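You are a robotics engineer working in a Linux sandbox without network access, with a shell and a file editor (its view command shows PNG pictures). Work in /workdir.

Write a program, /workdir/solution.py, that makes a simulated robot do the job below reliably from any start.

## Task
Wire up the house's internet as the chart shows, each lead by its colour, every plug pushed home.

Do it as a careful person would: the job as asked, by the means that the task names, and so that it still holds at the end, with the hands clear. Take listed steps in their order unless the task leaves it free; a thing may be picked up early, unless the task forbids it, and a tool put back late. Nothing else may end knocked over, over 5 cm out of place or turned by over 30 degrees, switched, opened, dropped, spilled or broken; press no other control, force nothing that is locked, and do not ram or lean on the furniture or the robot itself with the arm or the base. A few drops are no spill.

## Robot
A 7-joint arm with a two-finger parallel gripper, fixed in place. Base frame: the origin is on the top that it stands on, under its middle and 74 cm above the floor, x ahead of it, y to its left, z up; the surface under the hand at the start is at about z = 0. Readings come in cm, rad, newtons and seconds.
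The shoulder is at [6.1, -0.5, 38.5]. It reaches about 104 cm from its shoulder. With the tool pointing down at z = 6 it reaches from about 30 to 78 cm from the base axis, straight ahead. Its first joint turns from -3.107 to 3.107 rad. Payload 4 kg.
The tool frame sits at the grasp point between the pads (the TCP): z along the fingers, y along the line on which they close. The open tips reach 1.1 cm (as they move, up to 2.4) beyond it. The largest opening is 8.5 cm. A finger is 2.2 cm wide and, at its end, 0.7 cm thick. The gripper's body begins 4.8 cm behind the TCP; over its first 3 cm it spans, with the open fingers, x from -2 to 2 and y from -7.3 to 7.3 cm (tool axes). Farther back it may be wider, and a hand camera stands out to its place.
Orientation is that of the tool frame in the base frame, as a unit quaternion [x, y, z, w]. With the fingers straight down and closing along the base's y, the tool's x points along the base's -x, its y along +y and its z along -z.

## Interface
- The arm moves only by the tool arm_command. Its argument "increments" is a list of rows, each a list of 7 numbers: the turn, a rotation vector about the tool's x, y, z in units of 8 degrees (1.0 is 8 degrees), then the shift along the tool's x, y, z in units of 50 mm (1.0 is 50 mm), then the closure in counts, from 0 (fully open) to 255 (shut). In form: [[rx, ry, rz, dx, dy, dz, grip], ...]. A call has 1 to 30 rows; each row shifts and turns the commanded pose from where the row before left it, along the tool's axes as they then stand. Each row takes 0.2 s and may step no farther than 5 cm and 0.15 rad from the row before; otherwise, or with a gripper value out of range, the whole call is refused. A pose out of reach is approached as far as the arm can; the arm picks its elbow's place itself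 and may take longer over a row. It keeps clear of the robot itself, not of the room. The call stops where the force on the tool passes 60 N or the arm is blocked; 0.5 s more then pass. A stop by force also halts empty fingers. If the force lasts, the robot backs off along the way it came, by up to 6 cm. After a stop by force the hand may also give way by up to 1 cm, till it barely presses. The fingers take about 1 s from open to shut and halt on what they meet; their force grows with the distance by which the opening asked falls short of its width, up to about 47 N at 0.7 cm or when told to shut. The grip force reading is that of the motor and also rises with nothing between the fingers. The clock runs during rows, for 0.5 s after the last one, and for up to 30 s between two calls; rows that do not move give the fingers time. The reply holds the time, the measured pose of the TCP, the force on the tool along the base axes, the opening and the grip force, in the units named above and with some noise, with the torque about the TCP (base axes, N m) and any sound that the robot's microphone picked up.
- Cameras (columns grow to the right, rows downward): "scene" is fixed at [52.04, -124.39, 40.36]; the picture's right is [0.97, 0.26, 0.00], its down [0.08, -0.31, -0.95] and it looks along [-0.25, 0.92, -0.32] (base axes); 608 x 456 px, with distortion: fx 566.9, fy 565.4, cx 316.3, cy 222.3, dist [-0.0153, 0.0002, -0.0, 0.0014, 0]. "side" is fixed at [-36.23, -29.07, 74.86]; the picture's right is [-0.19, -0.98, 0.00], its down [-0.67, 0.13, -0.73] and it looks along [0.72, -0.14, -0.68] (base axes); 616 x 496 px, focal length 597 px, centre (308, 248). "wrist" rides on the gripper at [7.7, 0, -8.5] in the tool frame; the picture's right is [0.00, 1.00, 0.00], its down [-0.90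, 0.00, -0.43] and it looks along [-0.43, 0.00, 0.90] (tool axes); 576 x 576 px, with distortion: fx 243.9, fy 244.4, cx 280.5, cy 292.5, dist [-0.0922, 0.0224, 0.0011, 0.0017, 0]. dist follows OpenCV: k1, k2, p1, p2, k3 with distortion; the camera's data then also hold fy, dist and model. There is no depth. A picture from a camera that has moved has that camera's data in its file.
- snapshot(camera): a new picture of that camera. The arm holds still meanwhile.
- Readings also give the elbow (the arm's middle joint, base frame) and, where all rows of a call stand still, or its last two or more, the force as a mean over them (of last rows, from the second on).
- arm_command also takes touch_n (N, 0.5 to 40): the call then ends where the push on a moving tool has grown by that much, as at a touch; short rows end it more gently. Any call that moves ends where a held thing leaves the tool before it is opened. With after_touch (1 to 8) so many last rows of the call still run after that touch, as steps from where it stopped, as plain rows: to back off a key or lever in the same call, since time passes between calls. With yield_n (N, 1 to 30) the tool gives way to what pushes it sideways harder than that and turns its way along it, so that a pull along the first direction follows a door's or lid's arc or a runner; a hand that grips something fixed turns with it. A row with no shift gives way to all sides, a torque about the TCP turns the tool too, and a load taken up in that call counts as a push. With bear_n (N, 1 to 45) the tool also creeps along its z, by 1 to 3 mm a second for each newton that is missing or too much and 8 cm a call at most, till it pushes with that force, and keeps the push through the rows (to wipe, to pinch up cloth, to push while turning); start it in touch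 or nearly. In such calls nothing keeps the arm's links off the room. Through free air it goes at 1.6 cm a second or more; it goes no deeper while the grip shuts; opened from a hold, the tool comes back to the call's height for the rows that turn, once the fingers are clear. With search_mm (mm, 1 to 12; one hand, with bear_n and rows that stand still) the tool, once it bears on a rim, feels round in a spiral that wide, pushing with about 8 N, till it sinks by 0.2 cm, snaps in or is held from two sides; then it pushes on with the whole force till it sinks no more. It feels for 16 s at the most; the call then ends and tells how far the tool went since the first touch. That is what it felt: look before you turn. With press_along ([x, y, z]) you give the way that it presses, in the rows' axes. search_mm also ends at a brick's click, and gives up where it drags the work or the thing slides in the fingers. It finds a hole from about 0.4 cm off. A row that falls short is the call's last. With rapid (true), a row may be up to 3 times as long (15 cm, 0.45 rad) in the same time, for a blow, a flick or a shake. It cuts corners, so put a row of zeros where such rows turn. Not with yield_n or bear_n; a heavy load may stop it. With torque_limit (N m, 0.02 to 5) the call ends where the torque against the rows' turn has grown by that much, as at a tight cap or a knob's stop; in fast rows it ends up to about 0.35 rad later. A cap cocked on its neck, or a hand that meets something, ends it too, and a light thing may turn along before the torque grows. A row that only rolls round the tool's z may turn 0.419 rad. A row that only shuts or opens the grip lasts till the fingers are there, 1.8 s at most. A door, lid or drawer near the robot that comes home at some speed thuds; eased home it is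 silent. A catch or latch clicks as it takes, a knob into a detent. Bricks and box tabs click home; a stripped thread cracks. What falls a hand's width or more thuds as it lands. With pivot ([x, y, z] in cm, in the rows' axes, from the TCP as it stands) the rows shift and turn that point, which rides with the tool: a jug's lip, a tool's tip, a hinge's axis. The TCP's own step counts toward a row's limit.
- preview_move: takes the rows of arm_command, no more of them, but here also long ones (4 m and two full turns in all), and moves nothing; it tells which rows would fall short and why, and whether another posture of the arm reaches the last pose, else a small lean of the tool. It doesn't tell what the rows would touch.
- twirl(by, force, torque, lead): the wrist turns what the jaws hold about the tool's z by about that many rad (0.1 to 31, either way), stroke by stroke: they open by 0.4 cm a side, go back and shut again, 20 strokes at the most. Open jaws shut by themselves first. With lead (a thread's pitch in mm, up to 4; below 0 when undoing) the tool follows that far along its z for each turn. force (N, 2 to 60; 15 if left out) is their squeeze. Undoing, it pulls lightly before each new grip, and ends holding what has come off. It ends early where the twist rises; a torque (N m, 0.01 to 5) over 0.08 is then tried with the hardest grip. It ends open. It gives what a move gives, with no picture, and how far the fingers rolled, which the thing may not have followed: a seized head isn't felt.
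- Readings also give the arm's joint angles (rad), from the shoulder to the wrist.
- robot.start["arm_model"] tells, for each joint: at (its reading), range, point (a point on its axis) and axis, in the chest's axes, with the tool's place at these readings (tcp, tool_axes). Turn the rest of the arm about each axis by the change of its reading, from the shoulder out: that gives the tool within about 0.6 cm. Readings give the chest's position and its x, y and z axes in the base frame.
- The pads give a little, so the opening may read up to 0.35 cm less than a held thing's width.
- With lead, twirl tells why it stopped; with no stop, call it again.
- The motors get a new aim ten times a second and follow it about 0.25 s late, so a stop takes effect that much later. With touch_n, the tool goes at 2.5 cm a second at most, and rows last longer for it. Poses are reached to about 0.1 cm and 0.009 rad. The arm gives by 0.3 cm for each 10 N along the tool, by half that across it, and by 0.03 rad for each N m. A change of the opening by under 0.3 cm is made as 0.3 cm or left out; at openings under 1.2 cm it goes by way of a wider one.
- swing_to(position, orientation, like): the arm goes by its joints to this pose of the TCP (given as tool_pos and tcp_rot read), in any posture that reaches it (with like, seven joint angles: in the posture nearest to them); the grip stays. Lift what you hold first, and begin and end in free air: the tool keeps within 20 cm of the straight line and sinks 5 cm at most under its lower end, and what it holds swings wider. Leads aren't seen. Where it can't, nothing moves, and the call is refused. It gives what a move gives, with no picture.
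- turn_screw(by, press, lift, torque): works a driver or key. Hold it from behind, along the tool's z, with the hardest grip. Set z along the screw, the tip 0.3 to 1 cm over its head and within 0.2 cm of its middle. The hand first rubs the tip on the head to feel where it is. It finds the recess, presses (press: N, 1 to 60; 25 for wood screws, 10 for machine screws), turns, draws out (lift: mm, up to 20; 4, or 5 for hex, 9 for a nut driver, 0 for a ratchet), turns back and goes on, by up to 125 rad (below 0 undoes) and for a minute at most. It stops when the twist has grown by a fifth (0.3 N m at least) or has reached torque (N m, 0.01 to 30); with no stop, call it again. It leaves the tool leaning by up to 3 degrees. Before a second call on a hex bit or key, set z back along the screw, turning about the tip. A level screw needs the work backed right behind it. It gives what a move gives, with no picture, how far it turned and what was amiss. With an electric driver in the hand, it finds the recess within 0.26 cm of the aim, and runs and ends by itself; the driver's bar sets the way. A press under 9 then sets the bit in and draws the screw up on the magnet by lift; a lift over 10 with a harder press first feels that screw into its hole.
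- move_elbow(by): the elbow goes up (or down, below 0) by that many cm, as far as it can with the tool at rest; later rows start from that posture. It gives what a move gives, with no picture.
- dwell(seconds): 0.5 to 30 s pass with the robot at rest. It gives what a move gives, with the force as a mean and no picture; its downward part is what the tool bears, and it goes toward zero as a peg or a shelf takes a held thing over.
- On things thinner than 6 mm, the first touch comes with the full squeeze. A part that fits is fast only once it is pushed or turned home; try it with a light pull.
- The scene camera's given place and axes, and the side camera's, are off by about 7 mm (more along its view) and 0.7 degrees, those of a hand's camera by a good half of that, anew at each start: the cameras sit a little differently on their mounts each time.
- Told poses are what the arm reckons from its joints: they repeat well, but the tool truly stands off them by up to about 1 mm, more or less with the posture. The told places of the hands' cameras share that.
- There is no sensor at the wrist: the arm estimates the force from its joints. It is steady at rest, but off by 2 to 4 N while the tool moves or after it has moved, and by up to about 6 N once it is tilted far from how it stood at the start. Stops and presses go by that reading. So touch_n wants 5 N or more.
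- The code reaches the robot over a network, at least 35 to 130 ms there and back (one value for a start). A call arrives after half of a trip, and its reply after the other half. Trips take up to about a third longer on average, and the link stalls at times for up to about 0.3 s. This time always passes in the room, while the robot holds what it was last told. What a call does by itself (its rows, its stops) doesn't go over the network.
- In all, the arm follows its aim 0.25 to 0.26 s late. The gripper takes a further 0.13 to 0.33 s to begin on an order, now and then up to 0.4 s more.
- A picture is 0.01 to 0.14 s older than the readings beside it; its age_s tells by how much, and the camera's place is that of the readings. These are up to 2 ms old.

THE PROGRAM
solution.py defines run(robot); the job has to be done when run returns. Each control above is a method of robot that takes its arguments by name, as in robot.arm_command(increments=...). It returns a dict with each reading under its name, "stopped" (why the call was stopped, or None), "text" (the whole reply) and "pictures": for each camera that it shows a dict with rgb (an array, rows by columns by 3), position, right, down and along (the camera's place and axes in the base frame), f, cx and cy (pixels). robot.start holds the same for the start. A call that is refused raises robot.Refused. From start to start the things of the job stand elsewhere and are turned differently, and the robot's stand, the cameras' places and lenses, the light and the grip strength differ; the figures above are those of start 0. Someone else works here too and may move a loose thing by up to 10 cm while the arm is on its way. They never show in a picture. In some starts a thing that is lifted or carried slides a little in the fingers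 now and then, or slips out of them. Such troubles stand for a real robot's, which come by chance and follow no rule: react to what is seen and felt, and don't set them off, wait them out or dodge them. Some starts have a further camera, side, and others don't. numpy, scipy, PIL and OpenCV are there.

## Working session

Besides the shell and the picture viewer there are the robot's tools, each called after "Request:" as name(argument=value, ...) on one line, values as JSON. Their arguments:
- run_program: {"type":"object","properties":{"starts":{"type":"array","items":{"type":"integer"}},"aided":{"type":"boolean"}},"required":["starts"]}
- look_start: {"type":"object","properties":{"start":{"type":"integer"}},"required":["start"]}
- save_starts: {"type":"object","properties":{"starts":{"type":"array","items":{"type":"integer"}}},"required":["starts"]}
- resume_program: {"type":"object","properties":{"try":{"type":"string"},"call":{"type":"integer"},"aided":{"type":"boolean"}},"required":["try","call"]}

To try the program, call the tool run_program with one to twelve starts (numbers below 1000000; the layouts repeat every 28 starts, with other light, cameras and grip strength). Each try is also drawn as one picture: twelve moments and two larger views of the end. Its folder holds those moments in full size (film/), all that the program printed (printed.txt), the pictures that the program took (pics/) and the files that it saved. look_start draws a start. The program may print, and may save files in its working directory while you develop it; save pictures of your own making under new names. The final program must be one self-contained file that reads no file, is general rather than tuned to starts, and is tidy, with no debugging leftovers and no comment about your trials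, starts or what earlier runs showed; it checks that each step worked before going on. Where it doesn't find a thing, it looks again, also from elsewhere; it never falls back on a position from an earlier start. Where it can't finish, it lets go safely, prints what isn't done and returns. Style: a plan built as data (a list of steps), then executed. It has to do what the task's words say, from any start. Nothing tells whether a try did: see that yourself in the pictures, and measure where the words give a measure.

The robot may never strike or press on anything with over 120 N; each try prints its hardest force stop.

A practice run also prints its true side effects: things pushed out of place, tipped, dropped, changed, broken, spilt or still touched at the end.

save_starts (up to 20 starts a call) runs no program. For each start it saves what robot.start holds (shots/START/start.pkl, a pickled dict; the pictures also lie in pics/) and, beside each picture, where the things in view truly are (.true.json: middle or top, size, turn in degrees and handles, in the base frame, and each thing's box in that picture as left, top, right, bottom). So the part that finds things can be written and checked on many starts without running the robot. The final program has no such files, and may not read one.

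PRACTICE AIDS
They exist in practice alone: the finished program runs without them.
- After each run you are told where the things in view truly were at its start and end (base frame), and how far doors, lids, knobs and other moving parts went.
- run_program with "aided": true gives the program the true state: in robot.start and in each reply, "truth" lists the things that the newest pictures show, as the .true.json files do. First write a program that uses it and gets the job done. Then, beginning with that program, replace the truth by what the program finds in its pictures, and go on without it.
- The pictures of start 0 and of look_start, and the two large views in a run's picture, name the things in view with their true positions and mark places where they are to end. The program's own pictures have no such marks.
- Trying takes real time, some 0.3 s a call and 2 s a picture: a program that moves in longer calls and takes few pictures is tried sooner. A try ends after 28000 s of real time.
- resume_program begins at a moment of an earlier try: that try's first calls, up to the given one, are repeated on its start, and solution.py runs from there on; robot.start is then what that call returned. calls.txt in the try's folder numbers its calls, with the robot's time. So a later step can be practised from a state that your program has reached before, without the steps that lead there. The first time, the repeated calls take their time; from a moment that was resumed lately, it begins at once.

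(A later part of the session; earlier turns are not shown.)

```bash
cd /workdir && wc -l src/*.py && cat build.sh && cat src/p1_base.py src/p2_row.py
```

```text
  171 src/p1_base.py
  207 src/p2_row.py
  198 src/p3_arm.py
  124 src/p4_site.py
  312 src/p5_leads.py
  106 src/p6_grips.py
  187 src/p7_job.py
  442 src/p8_work.py
   36 src/p9_plan.py
 1783 total
#!/bin/bash
# development build: parts + harness + body
cat src/p[0-9]*.py dev_head.py ${1:-body.py} > solution.py && python -c "import ast;ast.parse(open('solution.py').read())"
"""Wire modem, router and room panel with five coloured leads, as the chart shows.

Lengths are in cm, angles in degrees unless a name says otherwise, and all places are in
the robot's base frame.  A frame is a 3 x 3 matrix whose columns are its axes.
"""
from contextlib import suppress
from dataclasses import dataclass, replace
from itertools import islice

import cv2
import numpy as np
from scipy import ndimage
from scipy.optimize import least_squares
from scipy.spatial.transform import Rotation

UP = np.array([0.0, 0.0, 1.0])

# ------------------------------------------------------------------ the equipment

SOCKET_Z = 3.45
SOCKET_PITCH = 3.3
BOX_DEPTH = 6.7


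@dataclass(frozen=True)
class Box:
    """A device.  Places on its front are measured from its middle, to the right."""
    place: float        # of its middle along the row
    width: float
    height: float
    dark: bool
    sockets: dict       # label: place
    title: tuple        # text, place, height above the table


BOXES = {
    "modem": Box(-19.5, 8.8, 8.6, False, {"LAN": -0.05}, ("MODEM", -1.6, 7.5)),
    "router": Box(0.0, 18.7, 7.9, True,
                  {"WAN": -7.0, **{str(i + 1): -2.8 + SOCKET_PITCH * i for i in range(4)}},
                  ("ROUTER", -5.9, 6.8)),
    "rooms": Box(25.5, 20.6, 7.9, False,
                 {str(101 + i): -8.25 + SOCKET_PITCH * i for i in range(6)},
                 ("ROOMS", -6.8, 6.8)),
}

# The wiring chart: each lead's left and right socket.  The leads are laid one over the
# other in this order.
CHART = {"grey": (("router", "4"), ("rooms", "106")),
         "blue": (("router", "1"), ("rooms", "102")),
         "red": (("router", "3"), ("rooms", "101")),
         "green": (("router", "2"), ("rooms", "104")),
         "yellow": (("modem", "LAN"), ("router", "WAN"))}

# A plug's own axes are forward, left and up, from the middle of its length.
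NOSE_END, BODY_FRONT, BODY_REAR, BOOT_END = 2.55, 1.28, -1.55, -2.55
PLUG_WIDTH, PLUG_HEIGHT = 1.6, 1.4
BOOT_WIDTH, CABLE_WIDTH, CABLE_LENGTH = 0.93, 0.45, 40.0


class Trouble(Exception):
    """A step did not work out."""


# ------------------------------------------------------------------ geometry

def unit(v):
    return v / np.linalg.norm(v, axis=-1, keepdims=True)


def heading(yaw):
    return np.array([np.cos(np.radians(yaw)), np.sin(np.radians(yaw)), 0.0])


def yaw_of(v):
    return float(np.degrees(np.arctan2(v[1], v[0])))


def wrap(angle):
    return (angle + 180.0) % 360.0 - 180.0


def turn(axis, angle):
    return Rotation.from_rotvec(np.radians(angle) * np.asarray(axis, float)).as_matrix()


def angle_between(frame_a, frame_b):
    return float(np.degrees(Rotation.from_matrix(frame_a.T @ frame_b).magnitude()))


def level_frame(yaw):
    """Axes forward, left and up."""
    return turn(UP, yaw)


def hand_frame(yaw, pitch=0.0, roll=0.0):
    """Fingers down, camera at the rear; pitch leans the hand back, roll to the right."""
    return (level_frame(yaw) @ turn([1, 0, 0], roll) @ turn([0, 1, 0], -pitch)
            @ np.diag([-1.0, 1.0, -1.0]))


class View:
    """A picture together with its camera."""

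    def __init__(self, picture):
        self.rgb = np.asarray(picture["rgb"], np.uint8)
        self.told_place = np.array(picture["position"], float)
        axes = np.array([picture["right"], picture["down"], picture["along"]], float).T
        self.told_axes = Rotation.from_matrix(axes).as_matrix()
        self.focal = np.array([picture["f"], picture.get("fy", picture["f"])], float)
        self.centre = np.array([picture["cx"], picture["cy"]], float)
        self.dist = np.array(picture.get("dist", np.zeros(5)), float)
        self.remount(np.zeros(6))

    def remount(self, error):
        """Correct the camera by a shift and a rotation vector in its own axes."""
        self.place = self.told_place + self.told_axes @ error[:3]
        self.axes = self.told_axes @ Rotation.from_rotvec(error[3:]).as_matrix()
        return self

    def project(self, points):
        local = (np.asarray(points, float) - self.place) @ self.axes
        depth = np.maximum(local[..., 2], 1e-3)
        x, y = np.clip(local[..., 0] / depth, -3, 3), np.clip(local[..., 1] / depth, -3, 3)
        k1, k2, p1, p2, k3 = self.dist
        r = x * x + y * y
        gain = 1 + r * (k1 + r * (k2 + r * k3))
        bent = np.stack([x * gain + 2 * p1 * x * y + p2 * (r + 2 * x * x),
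                         y * gain + 2 * p2 * x * y + p1 * (r + 2 * y * y)], -1)
        return bent * self.focal + self.centre

    def rays(self, pixels):
        pixels = np.asarray(pixels, float)
        flat = ((pixels - self.centre) / self.focal).reshape(-1, 1, 2)
        flat = cv2.undistortPointsIter(flat, np.eye(3), self.dist, None, None, (3, 30, 1e-9))
        local = np.c_[flat.reshape(-1, 2), np.ones(len(flat))]
        return unit(local @ self.axes.T).reshape(pixels.shape[:-1] + (3,))

    def on_level(self, pixels, z):
        """Where the rays through these pixels reach the height z."""
        rays = self.rays(pixels)
        return self.place + rays * ((z - self.place[2]) / rays[..., 2])[..., None]

    def sample(self, image, points, outside=0.0):
        """What an image of this view holds at a grid of points."""
        pixels = self.project(points).astype(np.float32)
        return cv2.remap(image, pixels[..., 0], pixels[..., 1], cv2.INTER_LINEAR,
                         borderMode=cv2.BORDER_CONSTANT, borderValue=(outside,) * 3)


def plane_grid(origin, across, down, columns, rows):
    """Points origin + column * across + row * down, by rows and columns."""
    return origin + np.asarray(columns)[None, :, None] * across + np.asarray(rows)[:, None, None] * down


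def lattice(*axes):
    return np.stack(np.meshgrid(*axes), axis=-1).reshape(-1, len(axes))


def peak(score):
    """The highest value of a map and its column and row, to a fraction of a cell."""
    _, best, _, (x, y) = cv2.minMaxLoc(score)

    def refined(line, i):
        if not 0 < i < len(line) - 1:
            return float(i)
        bend = line[i - 1] - 2 * line[i] + line[i + 1]
        return i + (0.5 * (line[i - 1] - line[i + 1]) / bend if bend < 0 else 0.0)

    return best, refined(score[y], x), refined(score[:, x], y)


# ------------------------------------------------------------------ finding the devices

@dataclass
class Front:
    """Where a device stands: the foot of its front's middle, and the way a plug goes in."""
    box: Box
    foot: np.ndarray
    yaw: float
    match: float = 0.0

    @property
    def inward(self):
        return heading(self.yaw)

    @property
    def right(self):
        return heading(self.yaw - 90)

    def socket(self, label):
        return self.foot + self.box.sockets[label] * self.right + SOCKET_Z * UP


def front_drawing(box, cell):
    """The lettering and the sockets on a device's front, in cells of this size."""
    fine = 0.025
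    sheet = np.zeros((round((box.height - 1.0) / fine), round((box.width - 0.6) / fine)), np.float32)

    def stamp(shape, place, z, width, height):
        w, h = round(width / fine), round(height / fine)
        x = round(sheet.shape[1] / 2 + (place - width / 2) / fine)
        y = round((box.height - 0.4 - z - height / 2) / fine)
        sheet[y:y + h, x:x + w] = cv2.resize(shape, (w, h), interpolation=cv2.INTER_AREA)

    def lettering(text):
        page = np.zeros((120, 100 * len(text)), np.uint8)
        cv2.putText(page, text, (10, 100), cv2.FONT_HERSHEY_SIMPLEX, 3, 1, 12)
        x, y, w, h = cv2.boundingRect(page)
        return page[y:y + h, x:x + w].astype(np.float32)

    stamp(lettering(box.title[0]), box.title[1], box.title[2], 4.7, 0.85)
    for label, place in box.sockets.items():
        stamp(lettering(label), place, 5.12, 0.87 * len(label), 1.2 if label.isdigit() else 0.88)
        opening = np.ones((42, 58), np.float32)
        if box.dark:
            opening[3:-3, 3:-3] = -0.1
            stamp(0.5 * opening, place, SOCKET_Z, 1.46, 1.06)
        else:
            stamp(opening, place, SOCKET_Z, 1.35, 0.97)
    sheet = cv2.resize(sheet, None, fx=fine / cell, fy=fine / cell, interpolation=cv2.INTER_AREA)
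    return cv2.GaussianBlur(sheet if box.dark else -sheet, (0, 0), 0.9)


def match_front(view, guess, reach, swing, cell):
    """The place near a guess at which the device's front best fits the picture."""
    box = guess.box
    drawing = front_drawing(box, cell)
    grey = view.rgb.astype(np.float32).mean(2)
    slack = round(reach / cell)
    columns = (np.arange(drawing.shape[1] + 2 * slack) - (drawing.shape[1] - 1) / 2 - slack) * cell
    rows = (np.arange(drawing.shape[0]) + 0.5) * cell

    def local_detail(image):
        return image - cv2.GaussianBlur(image, (0, 0), 1.0 / cell)

    drawing = local_detail(drawing)
    best = Front(box, guess.foot, guess.yaw, -1.0)
    for yaw in guess.yaw + np.linspace(-swing, swing, 5 if swing else 1):
        for depth in np.arange(-reach, reach + 1e-6, 1.5 * cell):
            trial = Front(box, guess.foot + depth * guess.inward, yaw)
            if (trial.foot - view.place) @ trial.inward < 3:
                continue
            grid = plane_grid(trial.foot + (box.height - 0.4) * UP, trial.right, -UP, columns, rows)
            seen = local_detail(view.sample(grey, grid, float(grey.mean())))
            trial.match, x, _ = peak(cv2.matchTemplate(seen, drawing, cv2.TM_CCOEFF_NORMED))
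            if trial.match > best.match:
                trial.foot = trial.foot + (x - slack) * cell * trial.right
                best = trial
    return best


def row_guesses(view, count=5):
    """Places within reach where a dark box stands between two pale ones: (foot, yaw)."""
    size = 220
    cells = np.arange(size) - size / 2
    red, _, blue = cv2.split(cv2.GaussianBlur(view.rgb.astype(np.float32), (0, 0), 1.0) + 1)
    bright = np.percentile(red, 75)
    dark = np.clip((0.6 - red / bright) / 0.2, 0, 1)
    bluish = blue / red
    timber = np.percentile(bluish, 20)
    pale = (1 - dark) * np.clip((bluish / timber - 1.25) / 0.3, 0, 1)
    wood = (1 - dark) * (1 - pale)

    def footprint(image, heights):
        return np.min([view.sample(image, plane_grid(z * UP, heading(0), heading(90), cells, cells))
                       for z in heights], axis=0)

    dark, pale = footprint(dark, (1.5, 4.0, 6.5)), footprint(pale, (1.5, 4.0, 6.5))
    wood = footprint(wood, (0.0,))
    distance = np.hypot(cells[None, :], cells[:, None])
    in_reach = ((distance > 25) & (distance < 80)).astype(np.float32)
    found = []
    for yaw in range(0, 360, 4):
        grid = (plane_grid(0, heading(yaw - 90), heading(yaw), cells, cells) + size / 2).astype(np.float32)

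        def filled(image, width, depth):
            return cv2.blur(cv2.remap(image, grid[..., 0], grid[..., 1], cv2.INTER_LINEAR), (width, depth))

        score = in_reach * np.roll(filled(wood, 56, 8), 10, axis=0)
        for box in BOXES.values():
            fill = filled(dark if box.dark else pale, round(box.width) - 2, 5)
            score = score * (0.05 + np.roll(fill, -round(box.place), axis=1))
        best, x, y = peak(score)
        middle = (x - size / 2) * heading(yaw - 90) + (y - size / 2) * heading(yaw)
        found.append((best, middle - BOX_DEPTH / 2 * heading(yaw), float(yaw)))
    kept = []
    for _, foot, yaw in sorted(found, key=lambda item: -item[0]):
        if all(abs(wrap(yaw - other)) > 7 or np.linalg.norm(foot - place) > 6 for place, other in kept):
            kept.append((foot, yaw))
    return kept[:count]


def row_at(foot, yaw):
    return {name: Front(box, foot + box.place * heading(yaw - 90), yaw) for name, box in BOXES.items()}


def match_row(view, foot, yaw, reach=5.0, swing=6.0):
    """The router's foot and yaw that fit a picture best near a guess, or None."""
    fronts = [match_front(view, front, reach, swing, 0.2) for front in row_at(foot, yaw).values()]
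    fronts = [front for front in fronts if front.match > 0.48]
    if len(fronts) < 2:
        return None
    span = fronts[-1].box.place - fronts[0].box.place
    if abs(np.linalg.norm(fronts[-1].foot - fronts[0].foot) - span) > 2.0:
        return None
    right = unit(fronts[-1].foot - fronts[0].foot)
    return np.mean([front.foot - front.box.place * right for front in fronts], axis=0), yaw_of(right) + 90


def find_row(view):
    for foot, yaw in row_guesses(view):
        found = match_row(view, foot, yaw)
        if found:
            return found
    return None


def socket_drawing(dark, cell):
    def rectangle(width, height):
        across = np.clip((width / 2 - np.abs(np.arange(-38, 39) * cell)) / cell + 0.5, 0, 1)
        down = np.clip((height / 2 - np.abs(np.arange(-33, 34) * cell)) / cell + 0.5, 0, 1)
        return np.outer(down, across).astype(np.float32)

    drawing = rectangle(1.46, 1.08) - 1.2 * rectangle(1.3, 0.92) if dark else -rectangle(1.35, 0.97)
    return cv2.GaussianBlur(drawing, (0, 0), 1.6)


def sight_sockets(view, front, reach):
    """The empty sockets that a close picture shows: label to place on the device's front."""
    cell = 0.025
    drawing = socket_drawing(front.box.dark, cell)
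    grey = view.rgb.astype(np.float32).mean(2)
    slack = round(reach / cell)
    columns, rows = ((np.arange(n + 2 * slack) - (n - 1) / 2 - slack) * cell for n in drawing.shape[::-1])
    seen = {}
    for label in front.box.sockets:
        socket = front.socket(label)
        sight = socket - view.place
        pixel = view.project(socket)
        if (np.linalg.norm(sight) > 28 or unit(sight) @ front.inward < 0.4
                or not np.all((pixel > 25) & (pixel < np.array(grey.shape[::-1]) - 25))):
            continue
        patch = view.sample(grey, plane_grid(socket, front.right, -UP, columns, rows))
        match, x, y = peak(cv2.matchTemplate(patch, drawing, cv2.TM_CCOEFF_NORMED))
        if match > (0.55 if front.box.dark else 0.9) and 0 < min(x, y) and max(x, y) < 2 * slack:
            seen[label] = socket + (x - slack) * cell * front.right - (y - slack) * cell * UP
    return seen


def adjust(views, fronts, mount, reach):
    """Fit the devices' places and the hand camera's mounting to the sockets in many views."""
    sightings = [(view, name, label, view.remount(mount).project(place))
                 for view in views for name, front in fronts.items()
                 for label, place in sight_sockets(view.remount(mount), front, reach).items()]

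    def unpack(x):
        return {name: Front(front.box, np.array([x[7 + 3 * i], x[8 + 3 * i], x[6]]), x[9 + 3 * i])
                for i, (name, front) in enumerate(fronts.items())}

    def errors(x):
        row = unpack(x)
        for view in views:
            view.remount(x[:6])
        line = yaw_of(row["rooms"].foot - row["modem"].foot) + 90
        misses = [view.project(row[name].socket(label)) - pixel for view, name, label, pixel in sightings]
        beliefs = [x[:3] / 0.4, x[3:6] / 0.008, [x[6] / 0.05],
                   [wrap(front.yaw - line) / 0.15 for front in row.values()],
                   *[(row[name].foot - front.foot)[:2] / 3.0 for name, front in fronts.items()]]
        return np.concatenate([*misses, 0.3 * np.concatenate(beliefs)])

    start = np.r_[mount, 0.0, np.ravel([[*front.foot[:2], front.yaw] for front in fronts.values()])]
    fit = least_squares(errors, start, loss="soft_l1", f_scale=0.4, x_scale="jac")
    misses = np.linalg.norm(errors(fit.x)[:2 * len(sightings)].reshape(-1, 2), axis=1)
    counts = {name: sum(miss < 1.0 for miss, item in zip(misses, sightings) if item[1] == name)
              for name in fronts}
    return unpack(fit.x), fit.x[:6], counts
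```

```bash
cd /workdir && cat src/p3_arm.py src/p4_site.py
```

```text
# ------------------------------------------------------------------ the arm

SHOULDER = np.array([6.0, 0.0, 38.5])
HAND_LENGTH = 30.95             # from the wrist to the TCP
WRIST_REACH = (25.5, 73.0)      # from the shoulder
WRIST_TWIST = 160.0
CAMERA = np.array([7.7, 0.0, -8.5])
CAMERA_TILT = 25.5
TIP = 2.4                       # how far the nearly shut fingers reach beyond the TCP
OPEN, SHUT = 0, 255


def grip_for(opening):
    return int(np.interp(opening, [0.0, 0.88, 1.52, 2.15, 3.0, 3.52, 5.25, 8.5],
                         [255, 230, 210, 190, 165, 150, 100, 0]))


@dataclass(frozen=True)
class Pose:
    place: np.ndarray
    frame: np.ndarray

    def __matmul__(self, inner):
        return Pose(self.place + self.frame @ inner.place, self.frame @ inner.frame)

    def inverse(self):
        return Pose(-self.frame.T @ self.place, self.frame.T)

    def shifted(self, by):
        return Pose(self.place + by, self.frame)

    def at_height(self, z):
        return self.shifted((z - self.place[2]) * UP)

    def points(self, local):
        return self.place + np.asarray(local, float) @ self.frame.T

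    def local(self, points):
        return (np.asarray(points, float) - self.place) @ self.frame


def wrist_of(hand):
    return hand.place - HAND_LENGTH * hand.frame[:, 2]


def within_reach(hand, margin=0.0):
    return WRIST_REACH[0] + margin <= np.linalg.norm(wrist_of(hand) - SHOULDER) <= WRIST_REACH[1] - margin


def drawn_in(hand):
    """The nearest pose at the same height that the arm reaches."""
    arm = wrist_of(hand) - SHOULDER
    least, most = np.sqrt(np.maximum(np.square(WRIST_REACH) - arm[2] ** 2, 0))
    spread = np.hypot(*arm[:2])
    return hand.shifted(arm * [1, 1, 0] * (np.clip(spread, least + 0.01, most - 0.01) / spread - 1))


def between(start, goal, spacing=6.0):
    """Poses along the straight way to a goal, the goal included."""
    swing = Rotation.from_matrix(start.frame.T @ goal.frame).as_rotvec()
    count = int(max(np.linalg.norm(goal.place - start.place), 25 * np.linalg.norm(swing)) / spacing) + 1
    return [Pose(start.place + (goal.place - start.place) * share,
                 start.frame @ Rotation.from_rotvec(swing * share).as_matrix())
            for share in np.arange(1, count + 1) / count]


def plain_posture(hand):
    """Joint angles with the elbow on top and the hand high, turned and aimed like this pose."""
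    azimuth = yaw_of(hand.place - SHOULDER)
    wrist = wrap(yaw_of(-hand.frame[:, 0]) - azimuth - 180)
    return np.array([np.radians(azimuth), 0.4, 0.0, 1.4, 0.0, 1.3, np.radians(wrist)])


def hand_outline(opening):
    """Points on the outside of the gripper and its camera, in the tool frame."""
    half = opening / 2
    levels = [(1.1, half + 0.7, 0.0), (1.1, half + 1.2, 0.8), (1.1, half + 1.4, 3.0),
              (1.35, half + 2.6, 4.3), (1.95, half + 2.6, 5.2), (1.35, half + 4.2, 6.5),
              (1.95, half + 2.0, 7.5), (1.2, 6.9, 9.0), (3.75, 3.75, 10.0)]
    points = [(sx * x, sy * y, TIP - up) for x, y, up in levels for sx in (-1, 1) for sy in (-1, 1)]
    points += [(x, y, z) for x, z in ((9.8, -8.0), (-6.0, -7.5)) for y in (-2.5, 2.5)]
    return np.array(points)


class Arm:
    """Straight moves of the hand, and its camera."""

    def __init__(self, robot):
        self.robot = robot
        self.grip = OPEN
        self.mount = np.zeros(6)
        self.heard_snap = False
        self.read(robot.start)
        self.aim = self.pose

    def read(self, reply):
        self.pose = Pose(np.array(reply["tool_pos"], float),
                         Rotation.from_quat(reply["tcp_rot"]).as_matrix())
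        self.force = np.array(reply["force"], float)
        self.width = reply["width"]
        self.joints = np.array(reply["joint angles"], float)
        self.stopped = reply["stopped"]
        self.heard_snap |= "snap" in reply["text"]
        if self.stopped or "out of reach" in reply["text"]:
            self.aim = self.pose

    def rows(self, start, goals, step):
        """Rows along straight lines through the goals, slowing down before the last."""
        rows = []
        for goal in goals:
            shift = goal.place - start.place
            swing = Rotation.from_matrix(start.frame.T @ goal.frame).as_rotvec()
            count = max(np.linalg.norm(shift) / step, np.linalg.norm(swing) / min(0.14, 0.05 * step))
            shares = [1.0] * max(1, int(np.ceil(count)))
            if goal is goals[-1] and count > 1 and step > 1:
                shares += [0.5, 0.15]
            done = 0.0
            for share in np.array(shares) / sum(shares):
                frame = start.frame @ Rotation.from_rotvec(swing * done).as_matrix()
                row = [*np.degrees(swing * share) / 8, *frame.T @ shift * share / 5]
                rows.append([float(value) for value in row] + [self.grip])
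                done += share
            start = goal
        return rows

    def steer(self, *goals, step=4.0, **options):
        """Lead the commanded pose through the goals; False if the arm was stopped."""
        rows = self.rows(self.aim, goals, step)
        self.aim = goals[-1]
        for first in range(0, len(rows), 30):
            self.read(self.robot.arm_command(increments=rows[first:first + 30], **options))
            if self.stopped:
                return False
        return True

    def is_at(self, goal, within):
        return (np.linalg.norm(self.pose.place - goal.place) < within
                and angle_between(self.pose.frame, goal.frame) < 4 * within + 0.2)

    def move(self, *goals, step=4.0, within=0.5, **options):
        """Go through free air, and close in on the last goal."""
        for _ in range(4):
            self.aim = self.pose
            if not self.steer(*goals, step=step, **options):
                raise Trouble(f"the arm was stopped on its way: {self.stopped}")
            if self.is_at(goals[-1], within):
                return
            goals, step = goals[-1:], min(step, 2.0)
        if not self.is_at(goals[-1], within + 0.35):
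            raise Trouble("the arm does not reach the place")

    def can_follow(self, *goals):
        every = len(goals) // 30 + 1
        rows = self.rows(self.pose, goals[::-every][::-1], 400.0)
        return "would fall short" not in self.robot.preview_move(increments=rows[:30])

    def pose_at(self, joints):
        model = self.robot.start["arm_model"]
        pose = Pose(np.array(model["tcp"], float), np.array(model["tool_axes"], float).T)
        for point, axis, change in list(zip(np.array(model["point"]), model["axis"], joints - model["at"]))[::-1]:
            spin = turn(axis, np.degrees(change))
            pose = Pose(point + spin @ (pose.place - point), spin @ pose.frame)
        return pose.shifted(self.robot.start["chest position"])

    def swing(self, goal, like=None):
        """Go to a pose by the joints."""
        like = plain_posture(goal) if like is None else like
        self.read(self.robot.swing_to(position=goal.place.tolist(), like=like.tolist(),
                                      orientation=Rotation.from_matrix(goal.frame).as_quat().tolist()))
        self.aim = self.pose

    def winding(self):
        """How far the upper arm and the forearm are rolled from the plain posture, in rad."""
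        return max(1.6 * abs(self.joints[2]), abs(self.joints[4]))

    def unwind(self, hand):
        """Take up the plain posture near a pose, in short swings."""
        start, change = self.joints, plain_posture(hand) - self.joints
        count = int(np.abs(change).max() / 0.8) + 1
        for joints in start + np.outer(np.arange(1, count + 1) / count, change):
            self.swing(self.pose_at(joints), joints)

    def set_jaws(self, grip):
        self.grip = grip
        self.read(self.robot.arm_command(increments=[[0, 0, 0, 0, 0, 0, grip]]))

    def look(self):
        picture = self.robot.snapshot(camera="wrist")["pictures"]["wrist"]
        return View(picture).remount(self.mount)


def camera_pose(target, yaw, pitch, roll, distance, aside=0.0):
    """The hand's pose that has a target in its picture, so many degrees above the middle."""
    frame = hand_frame(yaw, pitch, roll)
    tilt = np.radians(CAMERA_TILT - aside)
    return Pose(target - frame @ (CAMERA + distance * np.array([-np.sin(tilt), 0, np.cos(tilt)])), frame)


# ------------------------------------------------------------------ surveying the site

TRAVEL_Z = 40.0
# Close looks at the sockets: place along the row, then the hand's yaw, pitch and roll.
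SURVEY_LOOKS = [(-18, 0, 35, 0), (-15, 25, 30, -10), (-9, -20, 35, 12), (-2, 25, 35, 0),
                (2, -25, 22, -12), (11, 10, 30, 15), (19, -10, 35, -15), (25, 15, 30, -15),
                (25, -30, 30, 0), (29, -15, 25, -22)]


class Site:
    """The row of devices.  Its own axes are along the row, inward and up, from the router's foot."""

    def __init__(self, fronts):
        self.fronts = fronts
        router = fronts["router"]
        self.yaw = router.yaw
        self.pose = Pose(router.foot, level_frame(self.yaw - 90))
        self.wood = None

    def device_shapes(self):
        return [self.pose.points([(box.place + side * (box.width / 2 + 0.2), inward, z) for side in (-1, 0, 1)
                                  for inward in (-0.2, BOX_DEPTH) for z in (0, box.height + 0.1)])
                for box in BOXES.values()]

    def hand(self, along, inward, z, yaw=0.0, pitch=0.0):
        return Pose(self.pose.points([along, inward, z]), hand_frame(self.yaw + yaw, pitch))

    def seat(self, socket):
        """The pose of a plug that is home in this socket."""
        front = self.fronts[socket[0]]
        return Pose(front.socket(socket[1]) - BODY_FRONT * front.inward, level_frame(front.yaw))

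    def along(self, place):
        return self.pose.local(place)[..., 0]

    def inward(self, place):
        return self.pose.local(place)[..., 1]

    def cable_way(self, sockets):
        """Where a cable lies that runs straight out from one socket or in a loop between two."""
        ends = [self.along(self.seat(socket).place) for socket in sockets]
        if len(ends) == 1:
            return np.float32([(ends[0] - 0.1, 0), (ends[0], -15), (ends[0] + 0.1, 0)])
        span, angles = np.ptp(ends), np.linspace(0, np.pi, 30)
        loop = np.c_[np.mean(ends) - span / 2 * np.cos(angles),
                     -3.0 - (23.3 - 0.37 * span) * np.abs(np.sin(angles)) ** (0.75 + span / 28)]
        return np.float32([(min(ends), 0), *loop, (max(ends), 0)])

    def intrusion(self, way, plug):
        """How far a plug would have to move to be outside a cable's way, with room for the fingers."""
        spine = self.pose.local(plug.points([(NOSE_END, 0, 0), (0, 0, 0), (BOOT_END, 0, 0)]))[:, :2]
        return max(cv2.pointPolygonTest(way, point, True) + room
                   for point, room in zip(spine.tolist(), (1.0, 2.8, 1.8)))

    def clearance(self, points):
        """How far points stay from the devices and from the chart that leans back behind them."""
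        along, inward, z = np.moveaxis(self.pose.local(points), -1, 0)
        gaps = [BOX_DEPTH + 0.2 * z - inward]
        for box in BOXES.values():
            gaps.append(np.max([np.abs(along - box.place) - box.width / 2, -inward, z - box.height], axis=0))
        return np.min(gaps, axis=0)

    def turn_of(self, hand):
        """How far the hand is turned to the left from facing the devices."""
        return wrap(yaw_of(-hand.frame[:, 0]) - self.yaw - 40) + 40

    def admits(self, hand, opening, margin=0.15, floor=-0.08):
        """Whether the arm reaches this pose with the hand clear of the equipment and above a floor."""
        wrist = wrist_of(hand)
        twist = wrap(self.yaw - yaw_of(wrist - SHOULDER) - 90) + self.turn_of(hand) - 90
        if not (within_reach(hand) and self.pose.local(wrist)[1] < 4.0
                and abs(twist) < WRIST_TWIST and -110 < self.turn_of(hand) < 145):
            return False
        outline = hand.points(hand_outline(opening))
        return self.clearance(outline).min() > margin and outline[:, 2].min() > floor


def rough_rows(robot, arm):
    """Sightings of the row, first by the fixed cameras, then from above by the hand's."""
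    for camera in ("side", "scene"):
        if camera in robot.start["pictures"]:
            yield find_row(View(robot.start["pictures"][camera]))
    for radius in (45, 35, 55):
        for azimuth in (-65, -20, 25, -100, 70):
            arm.swing(Pose(SHOULDER * [1, 1, 0] + radius * heading(azimuth) + TRAVEL_Z * UP,
                           hand_frame(azimuth + 100, 10)))
            yield find_row(arm.look())


def locate_row(robot, arm):
    """The devices' fronts, seen by the hand's camera from a safe distance."""
    for rough in filter(None, rough_rows(robot, arm)):
        site = Site(row_at(*rough))
        above = site.hand(0, -18, TRAVEL_Z)
        arm.swing(above)
        arm.move(site.hand(0, -17, 24, pitch=25))
        view = arm.look()
        found = match_row(view, *rough, reach=8.0)
        if found:
            fronts = {name: match_front(view, front, 1.2, 0, 0.1) for name, front in row_at(*found).items()}
            if min(front.match for front in fronts.values()) > 0.35:
                return fronts
        arm.move(above)
    raise Trouble("the modem, router and room panel were not found")


def survey(robot, arm):
    """Measure the sockets' places, and how the hand's camera sits on its mount."""
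    arm.move(arm.pose.at_height(TRAVEL_Z))
    fronts = locate_row(robot, arm)
    site, views = Site(fronts), []
    for distance in (20, 22, 18):
        for along, yaw, pitch, roll in SURVEY_LOOKS:
            hand = camera_pose(site.pose.points([along, 0, SOCKET_Z]), site.yaw + yaw, pitch, roll, distance)
            if site.admits(hand, 8.5, margin=1.0) and within_reach(hand, 1.0):
                arm.move(hand.shifted(-3 * fronts["router"].inward), hand)
                views.append(arm.look())
        for reach in (1.1, 0.4, 0.25):
            fronts, arm.mount, counts = adjust(views, fronts, arm.mount, reach)
        if counts["modem"] >= 2 and min(counts["router"], counts["rooms"]) >= 8:
            return Site(fronts)
    raise Trouble("the sockets could not be measured")
```

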